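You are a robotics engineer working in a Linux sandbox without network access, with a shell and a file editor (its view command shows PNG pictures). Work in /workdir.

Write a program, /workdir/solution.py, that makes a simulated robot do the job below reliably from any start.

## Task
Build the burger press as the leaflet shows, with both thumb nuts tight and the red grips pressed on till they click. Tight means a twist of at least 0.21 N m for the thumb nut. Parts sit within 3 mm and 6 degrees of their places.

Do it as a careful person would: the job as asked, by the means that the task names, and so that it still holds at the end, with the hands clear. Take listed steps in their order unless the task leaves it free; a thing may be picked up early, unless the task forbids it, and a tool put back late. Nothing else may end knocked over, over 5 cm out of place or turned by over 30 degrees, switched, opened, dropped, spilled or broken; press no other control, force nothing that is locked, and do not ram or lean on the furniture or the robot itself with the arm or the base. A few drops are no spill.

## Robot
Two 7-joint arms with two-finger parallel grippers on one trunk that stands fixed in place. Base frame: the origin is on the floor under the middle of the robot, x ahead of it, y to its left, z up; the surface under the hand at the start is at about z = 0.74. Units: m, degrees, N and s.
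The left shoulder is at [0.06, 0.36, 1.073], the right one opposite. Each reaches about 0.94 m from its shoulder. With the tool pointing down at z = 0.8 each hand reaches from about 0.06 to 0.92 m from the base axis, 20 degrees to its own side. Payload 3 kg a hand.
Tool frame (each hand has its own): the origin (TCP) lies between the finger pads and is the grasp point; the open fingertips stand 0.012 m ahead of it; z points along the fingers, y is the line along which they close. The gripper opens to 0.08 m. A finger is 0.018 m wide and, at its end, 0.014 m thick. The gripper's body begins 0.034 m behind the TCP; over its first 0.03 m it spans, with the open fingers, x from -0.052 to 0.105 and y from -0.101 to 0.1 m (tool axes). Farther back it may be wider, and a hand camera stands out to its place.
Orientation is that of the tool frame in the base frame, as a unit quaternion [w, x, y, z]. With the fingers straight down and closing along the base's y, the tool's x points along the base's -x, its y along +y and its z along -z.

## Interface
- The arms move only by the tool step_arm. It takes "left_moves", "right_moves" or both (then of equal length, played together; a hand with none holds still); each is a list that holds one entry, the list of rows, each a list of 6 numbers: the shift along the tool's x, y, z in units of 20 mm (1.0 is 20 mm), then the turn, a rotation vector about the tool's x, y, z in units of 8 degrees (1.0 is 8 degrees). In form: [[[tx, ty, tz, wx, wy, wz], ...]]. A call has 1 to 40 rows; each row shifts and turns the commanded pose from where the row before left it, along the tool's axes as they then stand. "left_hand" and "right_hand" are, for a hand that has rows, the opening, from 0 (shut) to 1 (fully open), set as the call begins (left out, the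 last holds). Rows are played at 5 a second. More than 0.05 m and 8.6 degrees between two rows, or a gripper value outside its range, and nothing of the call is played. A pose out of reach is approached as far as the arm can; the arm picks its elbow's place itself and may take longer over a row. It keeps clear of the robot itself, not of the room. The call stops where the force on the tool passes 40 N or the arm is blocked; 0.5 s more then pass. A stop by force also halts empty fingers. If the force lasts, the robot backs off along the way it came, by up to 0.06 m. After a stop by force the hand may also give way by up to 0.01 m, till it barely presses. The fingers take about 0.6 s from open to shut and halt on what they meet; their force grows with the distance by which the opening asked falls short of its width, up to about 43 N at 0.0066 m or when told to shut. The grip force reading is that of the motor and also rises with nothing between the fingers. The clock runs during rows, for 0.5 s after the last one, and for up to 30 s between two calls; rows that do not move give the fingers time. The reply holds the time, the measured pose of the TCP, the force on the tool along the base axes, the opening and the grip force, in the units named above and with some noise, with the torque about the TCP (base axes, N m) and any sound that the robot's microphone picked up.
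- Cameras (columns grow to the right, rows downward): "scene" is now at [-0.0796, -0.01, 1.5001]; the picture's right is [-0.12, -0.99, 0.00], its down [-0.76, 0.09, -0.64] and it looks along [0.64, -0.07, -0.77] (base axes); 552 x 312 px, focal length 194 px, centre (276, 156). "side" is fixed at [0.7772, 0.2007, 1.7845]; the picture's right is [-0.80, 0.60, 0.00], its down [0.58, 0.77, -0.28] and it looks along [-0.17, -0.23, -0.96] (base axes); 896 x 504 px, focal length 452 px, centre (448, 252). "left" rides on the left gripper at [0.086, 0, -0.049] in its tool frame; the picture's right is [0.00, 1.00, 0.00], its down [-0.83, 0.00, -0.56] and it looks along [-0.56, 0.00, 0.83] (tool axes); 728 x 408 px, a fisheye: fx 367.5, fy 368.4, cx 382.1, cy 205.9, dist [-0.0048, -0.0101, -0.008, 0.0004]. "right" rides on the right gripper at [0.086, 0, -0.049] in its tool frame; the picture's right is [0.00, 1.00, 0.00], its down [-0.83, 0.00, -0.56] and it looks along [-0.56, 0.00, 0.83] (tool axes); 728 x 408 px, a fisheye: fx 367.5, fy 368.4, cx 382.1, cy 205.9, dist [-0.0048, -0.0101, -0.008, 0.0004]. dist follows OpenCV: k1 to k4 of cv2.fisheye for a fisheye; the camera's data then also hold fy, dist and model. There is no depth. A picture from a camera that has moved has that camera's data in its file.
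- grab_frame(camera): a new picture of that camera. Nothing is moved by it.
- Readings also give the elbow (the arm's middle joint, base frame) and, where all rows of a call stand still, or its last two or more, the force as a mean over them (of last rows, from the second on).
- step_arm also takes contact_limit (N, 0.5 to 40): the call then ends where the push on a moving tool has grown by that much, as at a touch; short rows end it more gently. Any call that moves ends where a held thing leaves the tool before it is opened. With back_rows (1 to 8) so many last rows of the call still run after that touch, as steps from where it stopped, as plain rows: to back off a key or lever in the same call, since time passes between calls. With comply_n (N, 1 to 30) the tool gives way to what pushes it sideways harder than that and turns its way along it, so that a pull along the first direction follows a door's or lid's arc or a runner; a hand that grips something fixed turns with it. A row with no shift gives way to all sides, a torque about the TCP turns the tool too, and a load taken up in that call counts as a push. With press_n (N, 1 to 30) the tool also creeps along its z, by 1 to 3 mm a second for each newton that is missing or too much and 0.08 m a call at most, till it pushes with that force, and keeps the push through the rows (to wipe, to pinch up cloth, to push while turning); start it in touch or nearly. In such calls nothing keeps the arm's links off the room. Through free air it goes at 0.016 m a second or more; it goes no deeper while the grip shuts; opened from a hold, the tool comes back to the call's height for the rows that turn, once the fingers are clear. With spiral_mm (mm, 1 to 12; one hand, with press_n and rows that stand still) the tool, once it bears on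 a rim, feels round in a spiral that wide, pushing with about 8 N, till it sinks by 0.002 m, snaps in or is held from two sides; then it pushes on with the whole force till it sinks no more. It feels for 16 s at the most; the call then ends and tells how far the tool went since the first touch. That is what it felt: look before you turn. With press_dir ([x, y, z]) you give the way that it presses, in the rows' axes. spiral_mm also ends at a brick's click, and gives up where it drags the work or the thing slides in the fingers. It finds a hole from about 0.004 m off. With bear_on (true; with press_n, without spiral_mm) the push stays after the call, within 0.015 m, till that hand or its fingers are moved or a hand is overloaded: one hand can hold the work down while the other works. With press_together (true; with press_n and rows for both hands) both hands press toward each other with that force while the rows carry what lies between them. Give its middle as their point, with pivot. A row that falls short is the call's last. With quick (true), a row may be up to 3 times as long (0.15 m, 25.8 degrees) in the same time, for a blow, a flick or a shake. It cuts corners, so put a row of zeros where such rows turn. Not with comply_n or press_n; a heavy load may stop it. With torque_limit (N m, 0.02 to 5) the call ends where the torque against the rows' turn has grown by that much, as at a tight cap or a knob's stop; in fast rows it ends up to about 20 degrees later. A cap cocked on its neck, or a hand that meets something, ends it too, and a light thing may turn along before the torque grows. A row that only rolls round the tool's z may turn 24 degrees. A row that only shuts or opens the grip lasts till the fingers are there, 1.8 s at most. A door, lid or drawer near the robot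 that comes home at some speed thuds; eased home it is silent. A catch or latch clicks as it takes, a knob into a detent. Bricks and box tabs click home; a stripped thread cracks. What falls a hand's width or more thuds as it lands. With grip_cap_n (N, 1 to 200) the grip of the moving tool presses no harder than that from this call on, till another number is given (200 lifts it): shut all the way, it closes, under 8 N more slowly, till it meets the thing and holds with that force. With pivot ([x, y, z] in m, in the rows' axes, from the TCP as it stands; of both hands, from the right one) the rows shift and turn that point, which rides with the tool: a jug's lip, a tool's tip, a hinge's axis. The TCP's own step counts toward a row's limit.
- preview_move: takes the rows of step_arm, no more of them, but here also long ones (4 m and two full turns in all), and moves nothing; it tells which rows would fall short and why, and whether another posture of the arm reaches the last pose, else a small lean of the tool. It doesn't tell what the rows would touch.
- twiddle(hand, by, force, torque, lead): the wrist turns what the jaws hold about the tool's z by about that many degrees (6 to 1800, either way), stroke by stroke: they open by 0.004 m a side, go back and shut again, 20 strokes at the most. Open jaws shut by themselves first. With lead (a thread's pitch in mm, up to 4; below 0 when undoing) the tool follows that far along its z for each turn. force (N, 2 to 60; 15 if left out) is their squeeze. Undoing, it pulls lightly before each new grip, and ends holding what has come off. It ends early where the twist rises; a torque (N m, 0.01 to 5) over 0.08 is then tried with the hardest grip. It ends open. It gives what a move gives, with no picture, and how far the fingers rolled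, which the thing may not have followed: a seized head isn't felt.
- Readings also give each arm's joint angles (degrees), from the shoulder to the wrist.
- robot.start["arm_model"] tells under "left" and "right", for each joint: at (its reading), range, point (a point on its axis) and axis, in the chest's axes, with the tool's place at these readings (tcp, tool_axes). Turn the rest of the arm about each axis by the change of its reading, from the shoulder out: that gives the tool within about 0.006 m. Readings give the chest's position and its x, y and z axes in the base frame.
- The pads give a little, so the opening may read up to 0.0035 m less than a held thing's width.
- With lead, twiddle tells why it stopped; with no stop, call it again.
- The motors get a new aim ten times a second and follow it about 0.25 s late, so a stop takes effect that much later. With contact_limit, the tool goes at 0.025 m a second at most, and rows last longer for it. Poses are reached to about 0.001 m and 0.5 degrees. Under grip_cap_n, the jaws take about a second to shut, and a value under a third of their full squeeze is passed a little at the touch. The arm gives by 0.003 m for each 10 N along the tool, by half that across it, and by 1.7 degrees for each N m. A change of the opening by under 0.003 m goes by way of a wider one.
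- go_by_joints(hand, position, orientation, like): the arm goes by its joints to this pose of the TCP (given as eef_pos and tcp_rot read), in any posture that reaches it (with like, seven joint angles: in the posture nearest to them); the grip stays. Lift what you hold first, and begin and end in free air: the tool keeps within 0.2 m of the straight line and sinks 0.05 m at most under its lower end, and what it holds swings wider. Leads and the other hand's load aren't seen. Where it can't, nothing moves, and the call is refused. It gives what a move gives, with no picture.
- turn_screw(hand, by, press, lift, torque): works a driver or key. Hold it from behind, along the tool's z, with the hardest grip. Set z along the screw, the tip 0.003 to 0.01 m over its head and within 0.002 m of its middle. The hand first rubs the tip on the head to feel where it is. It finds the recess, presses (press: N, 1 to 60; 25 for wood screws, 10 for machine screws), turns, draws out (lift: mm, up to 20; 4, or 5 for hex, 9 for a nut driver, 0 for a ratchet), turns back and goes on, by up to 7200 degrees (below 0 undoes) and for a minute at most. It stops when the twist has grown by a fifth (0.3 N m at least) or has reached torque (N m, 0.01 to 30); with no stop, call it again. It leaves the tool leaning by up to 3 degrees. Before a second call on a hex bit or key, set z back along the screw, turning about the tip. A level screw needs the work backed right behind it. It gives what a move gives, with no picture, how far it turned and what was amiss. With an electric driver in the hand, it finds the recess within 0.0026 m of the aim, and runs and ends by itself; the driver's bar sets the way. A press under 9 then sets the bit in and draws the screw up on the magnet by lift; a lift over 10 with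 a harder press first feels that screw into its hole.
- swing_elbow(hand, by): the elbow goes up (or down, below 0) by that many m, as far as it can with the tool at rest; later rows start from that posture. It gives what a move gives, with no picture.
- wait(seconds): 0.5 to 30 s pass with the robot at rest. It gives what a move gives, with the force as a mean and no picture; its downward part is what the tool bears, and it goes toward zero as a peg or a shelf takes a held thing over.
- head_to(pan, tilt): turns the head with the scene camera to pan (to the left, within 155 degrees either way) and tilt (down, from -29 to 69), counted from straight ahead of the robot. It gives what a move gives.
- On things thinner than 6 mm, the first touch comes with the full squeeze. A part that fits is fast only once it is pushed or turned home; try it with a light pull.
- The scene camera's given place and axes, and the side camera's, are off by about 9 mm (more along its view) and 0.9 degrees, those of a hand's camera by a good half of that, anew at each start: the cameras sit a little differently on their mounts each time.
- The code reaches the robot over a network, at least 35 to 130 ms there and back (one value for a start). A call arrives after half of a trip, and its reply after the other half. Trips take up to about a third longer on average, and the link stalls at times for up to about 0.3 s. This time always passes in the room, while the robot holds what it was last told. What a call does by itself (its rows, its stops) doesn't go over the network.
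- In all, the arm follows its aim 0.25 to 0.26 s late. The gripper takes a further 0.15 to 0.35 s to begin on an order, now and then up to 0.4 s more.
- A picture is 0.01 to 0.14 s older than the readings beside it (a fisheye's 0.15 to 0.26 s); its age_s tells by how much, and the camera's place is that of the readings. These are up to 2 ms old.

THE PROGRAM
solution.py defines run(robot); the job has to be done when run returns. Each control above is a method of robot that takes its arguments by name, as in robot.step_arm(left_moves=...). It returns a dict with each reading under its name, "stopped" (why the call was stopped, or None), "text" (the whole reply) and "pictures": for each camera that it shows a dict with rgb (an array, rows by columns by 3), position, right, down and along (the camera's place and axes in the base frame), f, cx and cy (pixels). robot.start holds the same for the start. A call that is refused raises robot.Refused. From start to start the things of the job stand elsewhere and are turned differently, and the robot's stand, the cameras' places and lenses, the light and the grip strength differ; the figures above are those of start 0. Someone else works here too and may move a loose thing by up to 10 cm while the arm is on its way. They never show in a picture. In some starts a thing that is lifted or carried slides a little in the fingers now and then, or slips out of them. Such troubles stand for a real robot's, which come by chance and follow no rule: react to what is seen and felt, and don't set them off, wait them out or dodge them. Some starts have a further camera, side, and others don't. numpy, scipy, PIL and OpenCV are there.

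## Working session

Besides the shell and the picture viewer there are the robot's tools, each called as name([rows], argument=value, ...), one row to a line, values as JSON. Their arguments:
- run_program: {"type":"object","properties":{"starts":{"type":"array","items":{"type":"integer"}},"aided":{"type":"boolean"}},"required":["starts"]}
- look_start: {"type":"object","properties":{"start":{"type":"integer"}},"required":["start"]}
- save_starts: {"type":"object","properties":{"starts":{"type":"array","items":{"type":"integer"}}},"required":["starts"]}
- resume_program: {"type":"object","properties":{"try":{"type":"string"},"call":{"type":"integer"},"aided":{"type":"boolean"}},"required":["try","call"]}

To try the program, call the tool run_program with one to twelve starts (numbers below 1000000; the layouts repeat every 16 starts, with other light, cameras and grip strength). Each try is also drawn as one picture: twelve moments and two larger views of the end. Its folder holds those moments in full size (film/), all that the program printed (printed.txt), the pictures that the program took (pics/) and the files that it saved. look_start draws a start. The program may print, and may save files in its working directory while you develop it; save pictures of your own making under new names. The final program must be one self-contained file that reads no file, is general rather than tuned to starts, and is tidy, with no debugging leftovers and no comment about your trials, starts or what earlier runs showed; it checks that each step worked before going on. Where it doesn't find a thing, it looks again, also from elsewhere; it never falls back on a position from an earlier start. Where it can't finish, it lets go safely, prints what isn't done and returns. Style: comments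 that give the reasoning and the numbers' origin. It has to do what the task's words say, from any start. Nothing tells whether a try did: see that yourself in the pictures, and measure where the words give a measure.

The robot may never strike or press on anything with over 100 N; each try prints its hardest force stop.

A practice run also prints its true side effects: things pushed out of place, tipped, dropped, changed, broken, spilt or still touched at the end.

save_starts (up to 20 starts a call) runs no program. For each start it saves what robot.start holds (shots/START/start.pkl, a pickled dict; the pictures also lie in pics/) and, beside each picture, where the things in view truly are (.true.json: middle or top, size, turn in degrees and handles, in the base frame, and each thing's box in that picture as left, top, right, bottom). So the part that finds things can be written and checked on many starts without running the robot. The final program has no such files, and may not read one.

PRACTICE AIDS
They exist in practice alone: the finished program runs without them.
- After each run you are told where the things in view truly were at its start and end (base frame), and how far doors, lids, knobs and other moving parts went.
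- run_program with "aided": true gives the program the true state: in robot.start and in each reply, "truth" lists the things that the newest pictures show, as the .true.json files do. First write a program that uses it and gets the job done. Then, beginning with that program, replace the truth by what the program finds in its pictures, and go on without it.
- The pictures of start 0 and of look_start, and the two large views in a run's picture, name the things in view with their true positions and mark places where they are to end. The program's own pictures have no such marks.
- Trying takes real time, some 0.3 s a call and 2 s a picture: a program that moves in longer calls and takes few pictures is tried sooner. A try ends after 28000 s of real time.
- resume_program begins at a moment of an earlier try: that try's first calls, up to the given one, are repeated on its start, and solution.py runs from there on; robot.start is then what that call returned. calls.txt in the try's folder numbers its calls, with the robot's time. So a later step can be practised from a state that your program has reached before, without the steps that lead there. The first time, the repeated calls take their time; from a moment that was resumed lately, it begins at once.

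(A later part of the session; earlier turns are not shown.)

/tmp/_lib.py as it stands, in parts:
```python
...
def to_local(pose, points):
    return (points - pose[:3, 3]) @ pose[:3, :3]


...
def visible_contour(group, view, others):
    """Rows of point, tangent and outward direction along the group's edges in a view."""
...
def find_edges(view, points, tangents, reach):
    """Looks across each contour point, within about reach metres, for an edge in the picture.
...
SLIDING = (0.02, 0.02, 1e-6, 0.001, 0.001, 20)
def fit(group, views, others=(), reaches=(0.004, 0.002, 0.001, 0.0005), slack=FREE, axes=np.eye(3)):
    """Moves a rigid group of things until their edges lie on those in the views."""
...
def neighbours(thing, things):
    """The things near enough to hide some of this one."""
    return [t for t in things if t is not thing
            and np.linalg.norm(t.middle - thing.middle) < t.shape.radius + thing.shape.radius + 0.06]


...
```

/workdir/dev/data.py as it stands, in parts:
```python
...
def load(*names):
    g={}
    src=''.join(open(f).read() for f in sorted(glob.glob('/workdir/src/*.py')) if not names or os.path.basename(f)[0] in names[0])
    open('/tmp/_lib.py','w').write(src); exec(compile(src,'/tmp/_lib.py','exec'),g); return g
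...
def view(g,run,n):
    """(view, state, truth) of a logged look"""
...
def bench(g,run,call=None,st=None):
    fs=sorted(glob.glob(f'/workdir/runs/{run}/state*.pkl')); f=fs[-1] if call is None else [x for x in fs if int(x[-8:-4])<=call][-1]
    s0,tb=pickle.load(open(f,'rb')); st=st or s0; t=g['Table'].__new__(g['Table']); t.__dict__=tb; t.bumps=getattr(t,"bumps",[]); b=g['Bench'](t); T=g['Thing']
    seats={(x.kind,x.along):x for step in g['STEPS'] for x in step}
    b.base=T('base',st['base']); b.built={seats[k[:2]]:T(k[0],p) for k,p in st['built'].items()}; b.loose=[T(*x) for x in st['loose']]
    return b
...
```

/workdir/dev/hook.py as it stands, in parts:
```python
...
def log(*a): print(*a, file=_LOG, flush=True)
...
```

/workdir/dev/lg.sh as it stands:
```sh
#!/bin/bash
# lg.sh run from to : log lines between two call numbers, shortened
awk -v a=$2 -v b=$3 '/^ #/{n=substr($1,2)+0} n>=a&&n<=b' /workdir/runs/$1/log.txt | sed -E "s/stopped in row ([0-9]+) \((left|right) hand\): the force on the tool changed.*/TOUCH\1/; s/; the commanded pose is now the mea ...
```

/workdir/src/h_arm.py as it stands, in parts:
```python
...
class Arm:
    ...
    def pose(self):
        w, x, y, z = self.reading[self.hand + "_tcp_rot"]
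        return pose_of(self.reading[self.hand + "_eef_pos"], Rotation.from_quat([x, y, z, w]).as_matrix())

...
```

```bash
cd /workdir; for s in 58 60 61 62; do echo == $s; grep -h "twiddle" runs/014_start$s/log.txt | sed -E "s/\{.*\} //; s/F \[[^]]*\]//; s/the twist at the wrist rose to the torque asked for/TORQUE/; s/fingers rolled//" | cut -c1-170 | head -11; done
```

```text
== 58
 #439 767.7 r twiddle [0.6371, -0.1948, 0.8712]  w 0.0485 j [115, 16, 41, 105] : 1080.0 | strokes: 7
 #440 832.2 r twiddle [0.6367, -0.1953, 0.8697]  w 0.0486 j [115, 28, 43, 118] : 920.0 | strokes: 6
 #441 894.7 r twiddle [0.634, -0.1955, 0.8704]  w 0.0489 j [116, 19, 41, 28] : 420.0 | strokes: 7
 #442 908.5 r twiddle [0.6342, -0.195, 0.8705]  w 0.0473 j [116, 20, 41, 39] : 13.0 | strokes: 2 | stopped: TORQUE
 #443 944.5 r twiddle [0.6337, -0.1961, 0.8721]  w 0.0492 j [117, 3, 39, -50] : 85.0 | strokes: 4 | stopped: TORQUE
 #486 1008.9 r twiddle [0.6338, -0.1957, 0.8722]  w 0.0487 j [117, -10, 39, -44] : 1.0 | strokes: 2 | stopped: TORQUE
 #487 1033.6 r twiddle [0.6332, -0.1965, 0.8727]  w 0.0473 j [117, -1, 39, 20] : 69.0 | strokes: 4 | stopped: TORQUE
 #530 1096.8 r twiddle [0.6334, -0.1953, 0.8722]  w 0.0487 j [117, -15, 39, -41] : 1.0 | strokes: 2 | stopped: TORQUE
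 #531 1126.6 r twiddle [0.631, -0.1979, 0.872]  w 0.0478 j [118, -7, 38, -45] : 180.0 | strokes: 4 | stopped: TORQUE
 #574 1192.0 r twiddle [0.6318, -0.1957, 0.871]  w 0.0489 j [117, -16, 40, -39] : 1.0 | strokes: 2 | stopped: TORQUE
 #575 1208.9 r twiddle [0.632, -0.1968, 0.8718]  w 0.0477 j [118, -8, 39, 19] : 64.0 | strokes: 3 | stopped: TORQUE
== 60
 #449 779.7 r twiddle [0.6879, -0.1953, 0.8698]  w 0.0477 j [105, 12, 44, 108] : 1080.0 | strokes: 7
 #450 848.0 r twiddle [0.6878, -0.195, 0.8666]  w 0.0477 j [105, 14, 43, 117] : 910.0 | strokes: 6
 #451 912.0 r twiddle [0.6865, -0.1953, 0.8677]  w 0.0478 j [106, -1, 42, 22] : 494.0 | strokes: 6 | stopped: TORQUE
 #452 978.5 r twiddle [0.6842, -0.1955, 0.8706]  w 0.0478 j [106, -23, 45, -135] : 429.0 | strokes: 8 | stopped: TORQUE
 #472 1075.5 l twiddle [0.688, 0.0545, 0.8705]  w 0.0488 j [89, -36, 57, -196] : 1080.0 | strokes: 7
 #473 1142.9 l twiddle [0.6879, 0.0542, 0.8677]  w 0.0488 j [89, -38, 56, -196] : 900.0 | strokes: 6
 #474 1196.2 l twiddle [0.6878, 0.055, 0.8694]  w 0.0494 j [90, -12, 51, -42] : 390.0 | strokes: 5 | stopped: TORQUE
 #475 1257.6 l twiddle [0.6862, 0.0562, 0.8709]  w 0.0471 j [90, -23, 53, -102] : 487.0 | strokes: 7
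 #476 1322.4 l twiddle [0.6855, 0.0567, 0.8733]  w 0.0478 j [91, -27, 53, -124] : 565.0 | strokes: 6
 #477 1353.5 l twiddle [0.6856, 0.0567, 0.8737]  w 0.048 j [91, -14, 51, -46] : 155.0 | strokes: 3 | stopped: TORQUE
 #478 1423.0 l twiddle [0.6844, 0.0588, 0.8775]  w 0.0482 j [91, -37, 57, -194] : 880.0 | strokes: 7
== 61
 #451 790.2 r twiddle [0.5878, -0.2454, 0.8707]  w 0.0485 j [124, 66, 61, 71] : 1080.0 | strokes: 7
 #452 854.5 r twiddle [0.586, -0.2448, 0.8681]  w 0.0485 j [124, 68, 64, 100] : 930.0 | strokes: 6
 #453 891.0 r twiddle [0.5864, -0.2446, 0.868]  w 0.0489 j [126, 47, 45, -62] : 183.0 | strokes: 4 | stopped: TORQUE
 #454 927.6 r twiddle [0.5859, -0.2447, 0.8692]  w 0.0481 j [126, 49, 47, -50] : 129.0 | strokes: 5 | stopped: TORQUE
 #474 1017.4 l twiddle [0.5878, 0.0048, 0.8697]  w 0.0478 j [106, -39, 50, -183] : 1080.0 | strokes: 7
 #475 1081.5 l twiddle [0.5875, 0.0045, 0.8673]  w 0.0478 j [106, -41, 50, -193] : 910.0 | strokes: 6
 #476 1116.9 l twiddle [0.587, 0.0049, 0.8671]  w 0.0479 j [108, -15, 43, -41] : 183.0 | strokes: 4 | stopped: TORQUE
 #477 1173.6 l twiddle [0.5868, 0.0066, 0.8695]  w 0.0479 j [107, -39, 50, -183] : 317.0 | strokes: 8 | stopped: TORQUE
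== 62
 #471 819.0 r twiddle [0.5839, -0.2925, 0.8696]  w 0.0478 j [132, -1, 32, 93] : 1050.0 | strokes: 7
 #472 887.6 r twiddle [0.5839, -0.2927, 0.8668]  w 0.0478 j [132, 4, 33, 100] : 910.0 | strokes: 6
 #473 935.0 r twiddle [0.5844, -0.2928, 0.8666]  w 0.0484 j [131, -16, 34, -141] : 208.0 | strokes: 5 | stopped: TORQUE
 #474 971.3 r twiddle [0.584, -0.2929, 0.8684]  w 0.0483 j [132, 8, 33, -2] : 392.0 | strokes: 4 | stopped: TORQUE
 #493 1059.7 r twiddle [0.4767, -0.0674, 0.8714]  w 0.0478 j [136, 0, 31, 109] : 1060.0 | strokes: 7
 #494 1127.9 r twiddle [0.4768, -0.0679, 0.8682]  w 0.0478 j [135, -2, 32, 102] : 890.0 | strokes: 6
 #495 1174.5 r twiddle [0.4764, -0.0677, 0.8683]  w 0.0478 j [136, -14, 32, -80] : 208.0 | strokes: 5 | stopped: TORQUE
 #496 1237.3 r twiddle [0.4752, -0.0677, 0.8696]  w 0.048 j [136, -13, 32, -161] : 254.0 | strokes: 8 | stopped: TORQUE
```

```bash
cd /workdir; grep -h "heard" runs/014*/log.txt | grep -o "heard: [a-z ]*" | sort | uniq -c; grep -E "BASE|PRESS" runs/014_start60/log.txt | tail -n +31 | head -12 | cut -c1-150; echo; grep BASE runs/014_start59/log.txt | cut -c1-130 | head -8; echo; dev/lg.sh 014_start62 566 587 150
```

```text
      5 heard: snap 
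  BASE v108 True moved [-2.0, -1.5, 0.0] [0.0, -0.0, -1.3] agr 0.50 ERR [-1.2, 0.1, 0.5] tilt 0.0/0
  PRESS v109 moved [0.8, -1.5, -0.0] [0.0, 0.0, -0.1] agr 0.49 ERR [-0.4, -1.3, 0.5] tilt 0.0/0
  BASE v112 True moved [-2.1, -13.3, 0.0] [-0.0, -0.0, 0.5] agr 0.34 ERR [0.6, -18.6, 0.5] tilt 0.0/0
  BASE v126 False moved [0.0, 0.0, 0.0] [0.0, 0.0, 0.0] agr 0.32 ERR [0.6, -18.6, 0.5] tilt 0.0/0
  PRESS v127 moved [-0.7, -0.2, -0.0] [-0.0, 0.0, 0.1] agr 0.31 ERR [-0.1, -18.9, 0.5] tilt 0.0/0
  BASE v141 True moved [-0.7, 3.7, -0.0] [0.0, 0.0, -0.0] agr 0.40 ERR [-0.8, -15.2, 0.5] tilt 0.0/0
  BASE v156 True moved [0.8, 1.2, -0.0] [-0.0, -0.0, -0.0] agr 0.38 ERR [0.1, -14.0, 0.5] tilt 0.0/0
  BASE v170 True moved [-0.9, -0.6, -0.0] [-0.0, -0.0, 0.0] agr 0.35 ERR [-0.8, -14.6, 0.5] tilt 0.0/0
  BASE v184 True moved [2.6, -1.4, 5.1] [-7.3, -0.9, -0.3] agr 0.33 ERR [-6.6, -16.9, 5.1] tilt 7.4/0
  BASE v198 True moved [-2.4, 1.8, -5.1] [7.3, 0.9, 0.3] agr 0.40 ERR [-0.7, -14.2, 0.5] tilt 0.0/0
  BASE v212 True moved [0.1, 0.1, -0.0] [-0.0, -0.0, -0.0] agr 0.37 ERR [-0.6, -14.1, 0.5] tilt 0.0/0
  BASE v226 True moved [-0.1, -0.8, -0.0] [-0.0, 0.0, 0.0] agr 0.34 ERR [-0.7, -14.9, 0.5] tilt 0.0/0

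  BASE v14 True moved [0.0, 0.1, -0.1] [0.0, -0.0, -0.0] agr 0.60 ERR [0.2, 0.2, -1.2] tilt 2.4/2
  BASE v20 True moved [-0.3, -0.2, 0.7] [-0.3, -0.1, -0.1] agr 0.57 ERR [-0.3, 0.8, -0.5] tilt 2.6/2
  BASE v26 True moved [-0.1, -0.1, -0.1] [0.1, 0.4, 0.1] agr 0.50 ERR [0.2, -0.2, -0.6] tilt 2.2/2
  BASE v32 True moved [0.9, -0.7, 0.3] [-0.1, -0.3, 0.2] agr 0.55 ERR [-0.6, -0.6, -0.3] tilt 2.5/3
  BASE v38 True moved [0.5, -0.3, -0.6] [0.0, -0.1, -0.2] agr 0.59 ERR [-0.7, 0.2, -0.9] tilt 2.6/3
  BASE v52 True moved [0.1, -0.3, -0.5] [0.1, -0.0, -0.0] agr 0.53 ERR [-0.6, -0.1, -1.4] tilt 2.6/3
  BASE v58 True moved [0.4, -0.1, 0.6] [-0.3, 0.5, -0.1] agr 0.50 ERR [-0.2, -0.7, -0.8] tilt 2.3/3
  BASE v64 True moved [-0.0, -0.3, -0.0] [0.3, -0.0, 0.0] agr 0.51 ERR [-0.2, -0.8, -0.8] tilt 2.2/3


 #567 r 10 cl 6 [.8248 -.3878 .7647] F [.0 .0 .4] w .0558  M [-1.0 -.2 -.3] [.2 -.4 .3]
 LOOSE v148 grip moved [.1 .0 -.0] cred .63 ERR [-.1 .4 -.0] tilt .0/0
 #570 r 1 cl 6 [.8267 -.3871 .7649] F [-.1 -.4 -.2] w .0558  M [.8 .5 -.1] [-.1 .0 -.2]
 #571 r 2 right_hand .0 [.8267 -.3871 .7648] F [.7 -.6 .0] w .0349 
 #572 r 12 [.8269 -.3882 .932] F [.5 -.1 -1.6] w .0349 
 #573 r 9 [.5335 -.1774 .9301] F [-.4 .5 .7] w .0349 
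 HOLD v149 grip foot by [-.4 .3 -.0] [-.0 .0 .0] agr .60 ERR [-.2 .4 .4] tilt .7/1
 PRESS v149 moved [.6 .3 .0] [-.0 -.0 -.3] agr .35 ERR [1.2 1.5 -3.4] tilt .8/0
 AIM off seat [.1 .9 -.0]
 #576 r 6 cl 6 [.5313 -.1766 .9069] F [-.5 .8 -.3] w .0349  M [-.9 .6 1.7] [.0 .1 -.1]
 #577 r 2 cl 6 [.5323 -.1769 .9004] F [.5 .0 .1] w .0349  M [.2 .3 .2] [.0 .1 -.1]
 #578 r 1 cl 6 [.533 -.1772 .8976] F [.3 .8 .8] w .0349 stopped in row 1 (right hand) TOUCH M [1.0 .0 1.4] [-.0 .2 -.1]
 LOWER grip False calls 3 off [1.1 .0 15.7]
 #579 r 7 cl 15 [.532 -.1772 .9284] F [.0 .2 -.8] w .0349  M [-1.4 -.1 -.5] [.0 -.1 -.0]
 #580 r 1 [.532 -.1774 .9322] F [-.8 .2 .3] w .0349 
 #581 r 1 [.5317 -.1783 .932] F [.4 .1 .8] w .0349 
 HOLD v150 grip foot by [-.0 .0 -.0] [-.0 .0 .0] agr .60 ERR [-.1 .7 .1] tilt .7/1
 PRESS v150 moved [.1 .3 -.0] [-.0 -.0 -.4] agr .37 ERR [1.4 1.8 -3.4] tilt .8/0
 AIM off seat [-.0 .9 -.0]
 #584 r 6 cl 6 [.5331 -.1766 .9062] F [.2 -.3 -1.1] w .0349  M [.9 .3 1.0] [.0 .1 .1]
 #585 r 2 cl 6 [.5318 -.1771 .9006] F [-.1 .6 .8] w .0349  M [-.3 -.2 .4] [.4 -.3 -.5]
 #586 r 1 cl 6 [.5324 -.177 .8978] F [-.2 -.4 1.5] w .0349 stopped in row 1 (right hand) TOUCH M [.3 -.1 1.6] [-.0 .2 .0]
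 LOWER grip False calls 3 off [.5 -.1 15.9]
 #587 r 7 cl 15 [.5317 -.177 .9282] F [-.3 -.6 -.6] w .0349  M [-1.1 -.1 -.9] [.0 .0 .0]
TROUBLE the grip wont go into its place
Traceback (most recent call last)
 File "solution.py" line 1791 in work
 self.advance(self.bench.next_step())
 ~~~~~~~~~~~~^^^^^^^^^^^^^^^^^^^^^^^^
 File "solution.py" line 1838 in <lambda>
 setattr(cls name lambda s *a **k fn(old s *a **k))
 ~~^^^^^^^^^^^^^^^^^
 File "solution.py" line 1929 in _adv
 return old(s seats)
 File "solution.py" line 1758 in advance
 return self.mount(arm seat plan.goal)
 ~~~~~~~~~~^^^^^^^^^^^^^^^^^^^^^^
 File "solution.py" line 1686 in mount
 raise Trouble(f"the part.kind wont go into its place")
<run_path>.Trouble the grip wont go into its place

During handling of the above exception another exception occurred

Traceback (most recent call last)
 File "solution.py" line 1933 in run
 try _run(_Robot(robot))
 ~~~~^^^^^^^^^^^^^^^
 File "solution.py" line 1804 in run
 job.work()
 ~~~~~~~~^^
 File "solution.py" line 1794 in work
 self.empty_hands()
 ~~~~~~~~~~~~~~~~^^
 File "solution.py" line 1838 in <lambda>
 setattr(cls name lambda s *a **k fn(old s *a **k))
 ~~^^^^^^^^^^^^^^^^^
 File "solution.py" line 1925 in _empty
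 old(s)
 ~~~^^^
 File "solution.py" line 1781 in empty_hands
 self.put_away(arm)
 ~~~~~~~~~~~~~^^^^^
 File "solution.py" line 1765 in put_away
 places = itertools.chain([[arm.source]] * rests(arm.source bench.table) bench.resting_places(part))
 ~~~~~~~~~~~~~~~^~~~~~~~~~~~~~~~~~~~~~~~~~~~~~~~
TypeError cant multiply sequence by non-int of type numpy.bool

END
```

```bash
cd /workdir/dev; cat > u16.py <<'E'
# model residuals (dr, dh) per edge of press parts, on look_around views of flat bases
from data import *
import re,collections
g=load(); globals().update(g); np.set_printoptions(precision=1,suppress=True,linewidth=200)
EQ=collections.defaultdict(lambda:[np.zeros((2,2)),np.zeros(2),0,0])
for s in (56,57,58,60,61,62,63):
  run=f'014_start{s}'; txt=open(f'/workdir/runs/{run}/log.txt').read()
  ns=[int(m[1]) for m in re.finditer(r'BASE v(\d+) True.*agr 0\.[5-9].*tilt 0\.0/0\n  SEATED v\1 \w+ \S+ True',txt)]
  for n in ns:
    L=[view(g,run,k) for k in range(n-2,n+2)]; V=[x[0] for x in L[:3]]; b=bench(g,run,9999,L[3][1])
    fit(b.press,V,b.loose,(0.001,0.0005),SLIDING)
    for t in b.press:
        if t.kind not in('base','bar'):
            fit([t],V,b.things,(0.0015,0.001,0.0005),SLIDING)
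        for v in V:
            c=visible_contour([t],v,neighbours(t,b.things))
            if len(c)<6: continue
            a,o,st,sc=find_edges(v,c[:,:3],c[:,3:6],0.0008); l=to_local(t.pose,c[:,:3]); tl=c[:,3:6]@t.pose[:3,:3]; al=a@t.pose[:3,:3]
            flat=abs(tl[:,2])<1e-3; out=np.cross(tl,Z)
            w=st*np.exp(-.5*(o/.0012)**2)*flat
            for i in np.flatnonzero(flat):
                k=(t.kind,round(l[i,2]*1e3,1),round(float(out[i]@l[i])*1e3,1) if t.kind not in('base','bar') else 'end' if abs(tl[i,1])>.9999 and abs(l[i,0])>.14 else 'side' if abs(tl[i,0])>.9999 and abs(l[i,1])>.012 else 'o')
                r=np.array([al[i]@out[i],al[i,2]]); e=EQ[k]; e[0]+=w[i]*np.outer(r,r); e[1]+=w[i]*r*o[i]; e[2]+=1; e[3]+=w[i]
for k,e in sorted(EQ.items(),key=str):
    if e[2]>700: print(k,'n',e[2],'w %.2f'%(e[3]/e[2]),'dr,dh',np.linalg.solve(e[0]+np.eye(2)*1e-3*e[3],e[1])*1e3)
E
python3 u16.py
```

```text
('base', np.float64(1.0), 'end') n 1336 w 0.30 dr,dh [-0.5  1.8]
('base', np.float64(1.0), 'side') n 4202 w 0.25 dr,dh [-0.3  2.2]
('base', np.float64(131.0), 'o') n 944 w 0.65 dr,dh [0.1 0.1]
('base', np.float64(17.0), 'end') n 1959 w 0.42 dr,dh [-0.2  0.1]
('base', np.float64(17.0), 'side') n 15079 w 0.47 dr,dh [-0.6  0.2]
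('base', np.float64(19.0), 'end') n 3896 w 0.78 dr,dh [-0.2 -0.2]
('base', np.float64(19.0), 'o') n 1155 w 0.90 dr,dh [-0.1  0.2]
('base', np.float64(19.0), 'side') n 15155 w 0.78 dr,dh [-0.  -0.4]
('disc', np.float64(10.3), 26.0) n 7696 w 0.78 dr,dh [ 0.2 -0. ]
('plunger', np.float64(93.0), 4.0) n 716 w 0.74 dr,dh [-0.1  0.3]
('ring', np.float64(40.0), 27.0) n 10152 w 0.73 dr,dh [ 0.3 -0.2]
('ring', np.float64(40.0), 29.5) n 11037 w 0.69 dr,dh [-0.2 -0.1]
```

```bash
cd /workdir; ls; wc -l src/*.py
```

```text
dev
pics
runs
shots
solution.py
src
start0
view
   81 src/a_head.py
  123 src/b_view.py
  287 src/c_shape.py
  143 src/d_table.py
  194 src/e_find.py
  233 src/f_plan.py
  227 src/g_bench.py
  139 src/h_arm.py
  382 src/i_job.py
 1809 total
grab_frame gives NO readings. Camera STATED place has a ~1mm world bias; the TCP READING is true -> camera position = reading + R*nominal, R from camera axes (quaternion only 3 decimals).
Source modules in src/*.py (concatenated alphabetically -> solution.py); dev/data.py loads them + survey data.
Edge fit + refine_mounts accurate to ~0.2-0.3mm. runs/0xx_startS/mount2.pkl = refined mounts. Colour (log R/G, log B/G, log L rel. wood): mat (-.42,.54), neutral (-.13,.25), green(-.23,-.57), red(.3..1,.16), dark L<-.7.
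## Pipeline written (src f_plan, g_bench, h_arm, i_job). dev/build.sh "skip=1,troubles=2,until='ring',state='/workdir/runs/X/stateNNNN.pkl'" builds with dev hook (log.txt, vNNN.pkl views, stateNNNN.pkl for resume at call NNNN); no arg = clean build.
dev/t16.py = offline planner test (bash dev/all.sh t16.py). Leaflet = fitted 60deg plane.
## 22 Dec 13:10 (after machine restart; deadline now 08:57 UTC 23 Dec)
First runs 012 (33, 39) mostly worked. Other person moves the part that the arm approaches (ring by 9 cm); a plunger slipped out 13 cm up. dev/data.py: view(g,run,n), bench(g,run,call), ready(g,s). t11.py = detection test (bash dev/all.sh t11.py).
## 22 Dec 14:40: rewrote work loop (Job.work/advance/fasten/look_around), Bench.seated/follow_base/look_for, bar drag approach. dev/ed.py has sub()/between() edit helpers. Hinge model for tilted base is NOT exact (soft contact) -> multi-view free fit after each mount.
run 014 (56-63, aided, with tightening): only 61 built; typo crash in put_away; bar hangs on thread start; nut 'isn't fast'; seated() false negatives; tubes lost
```

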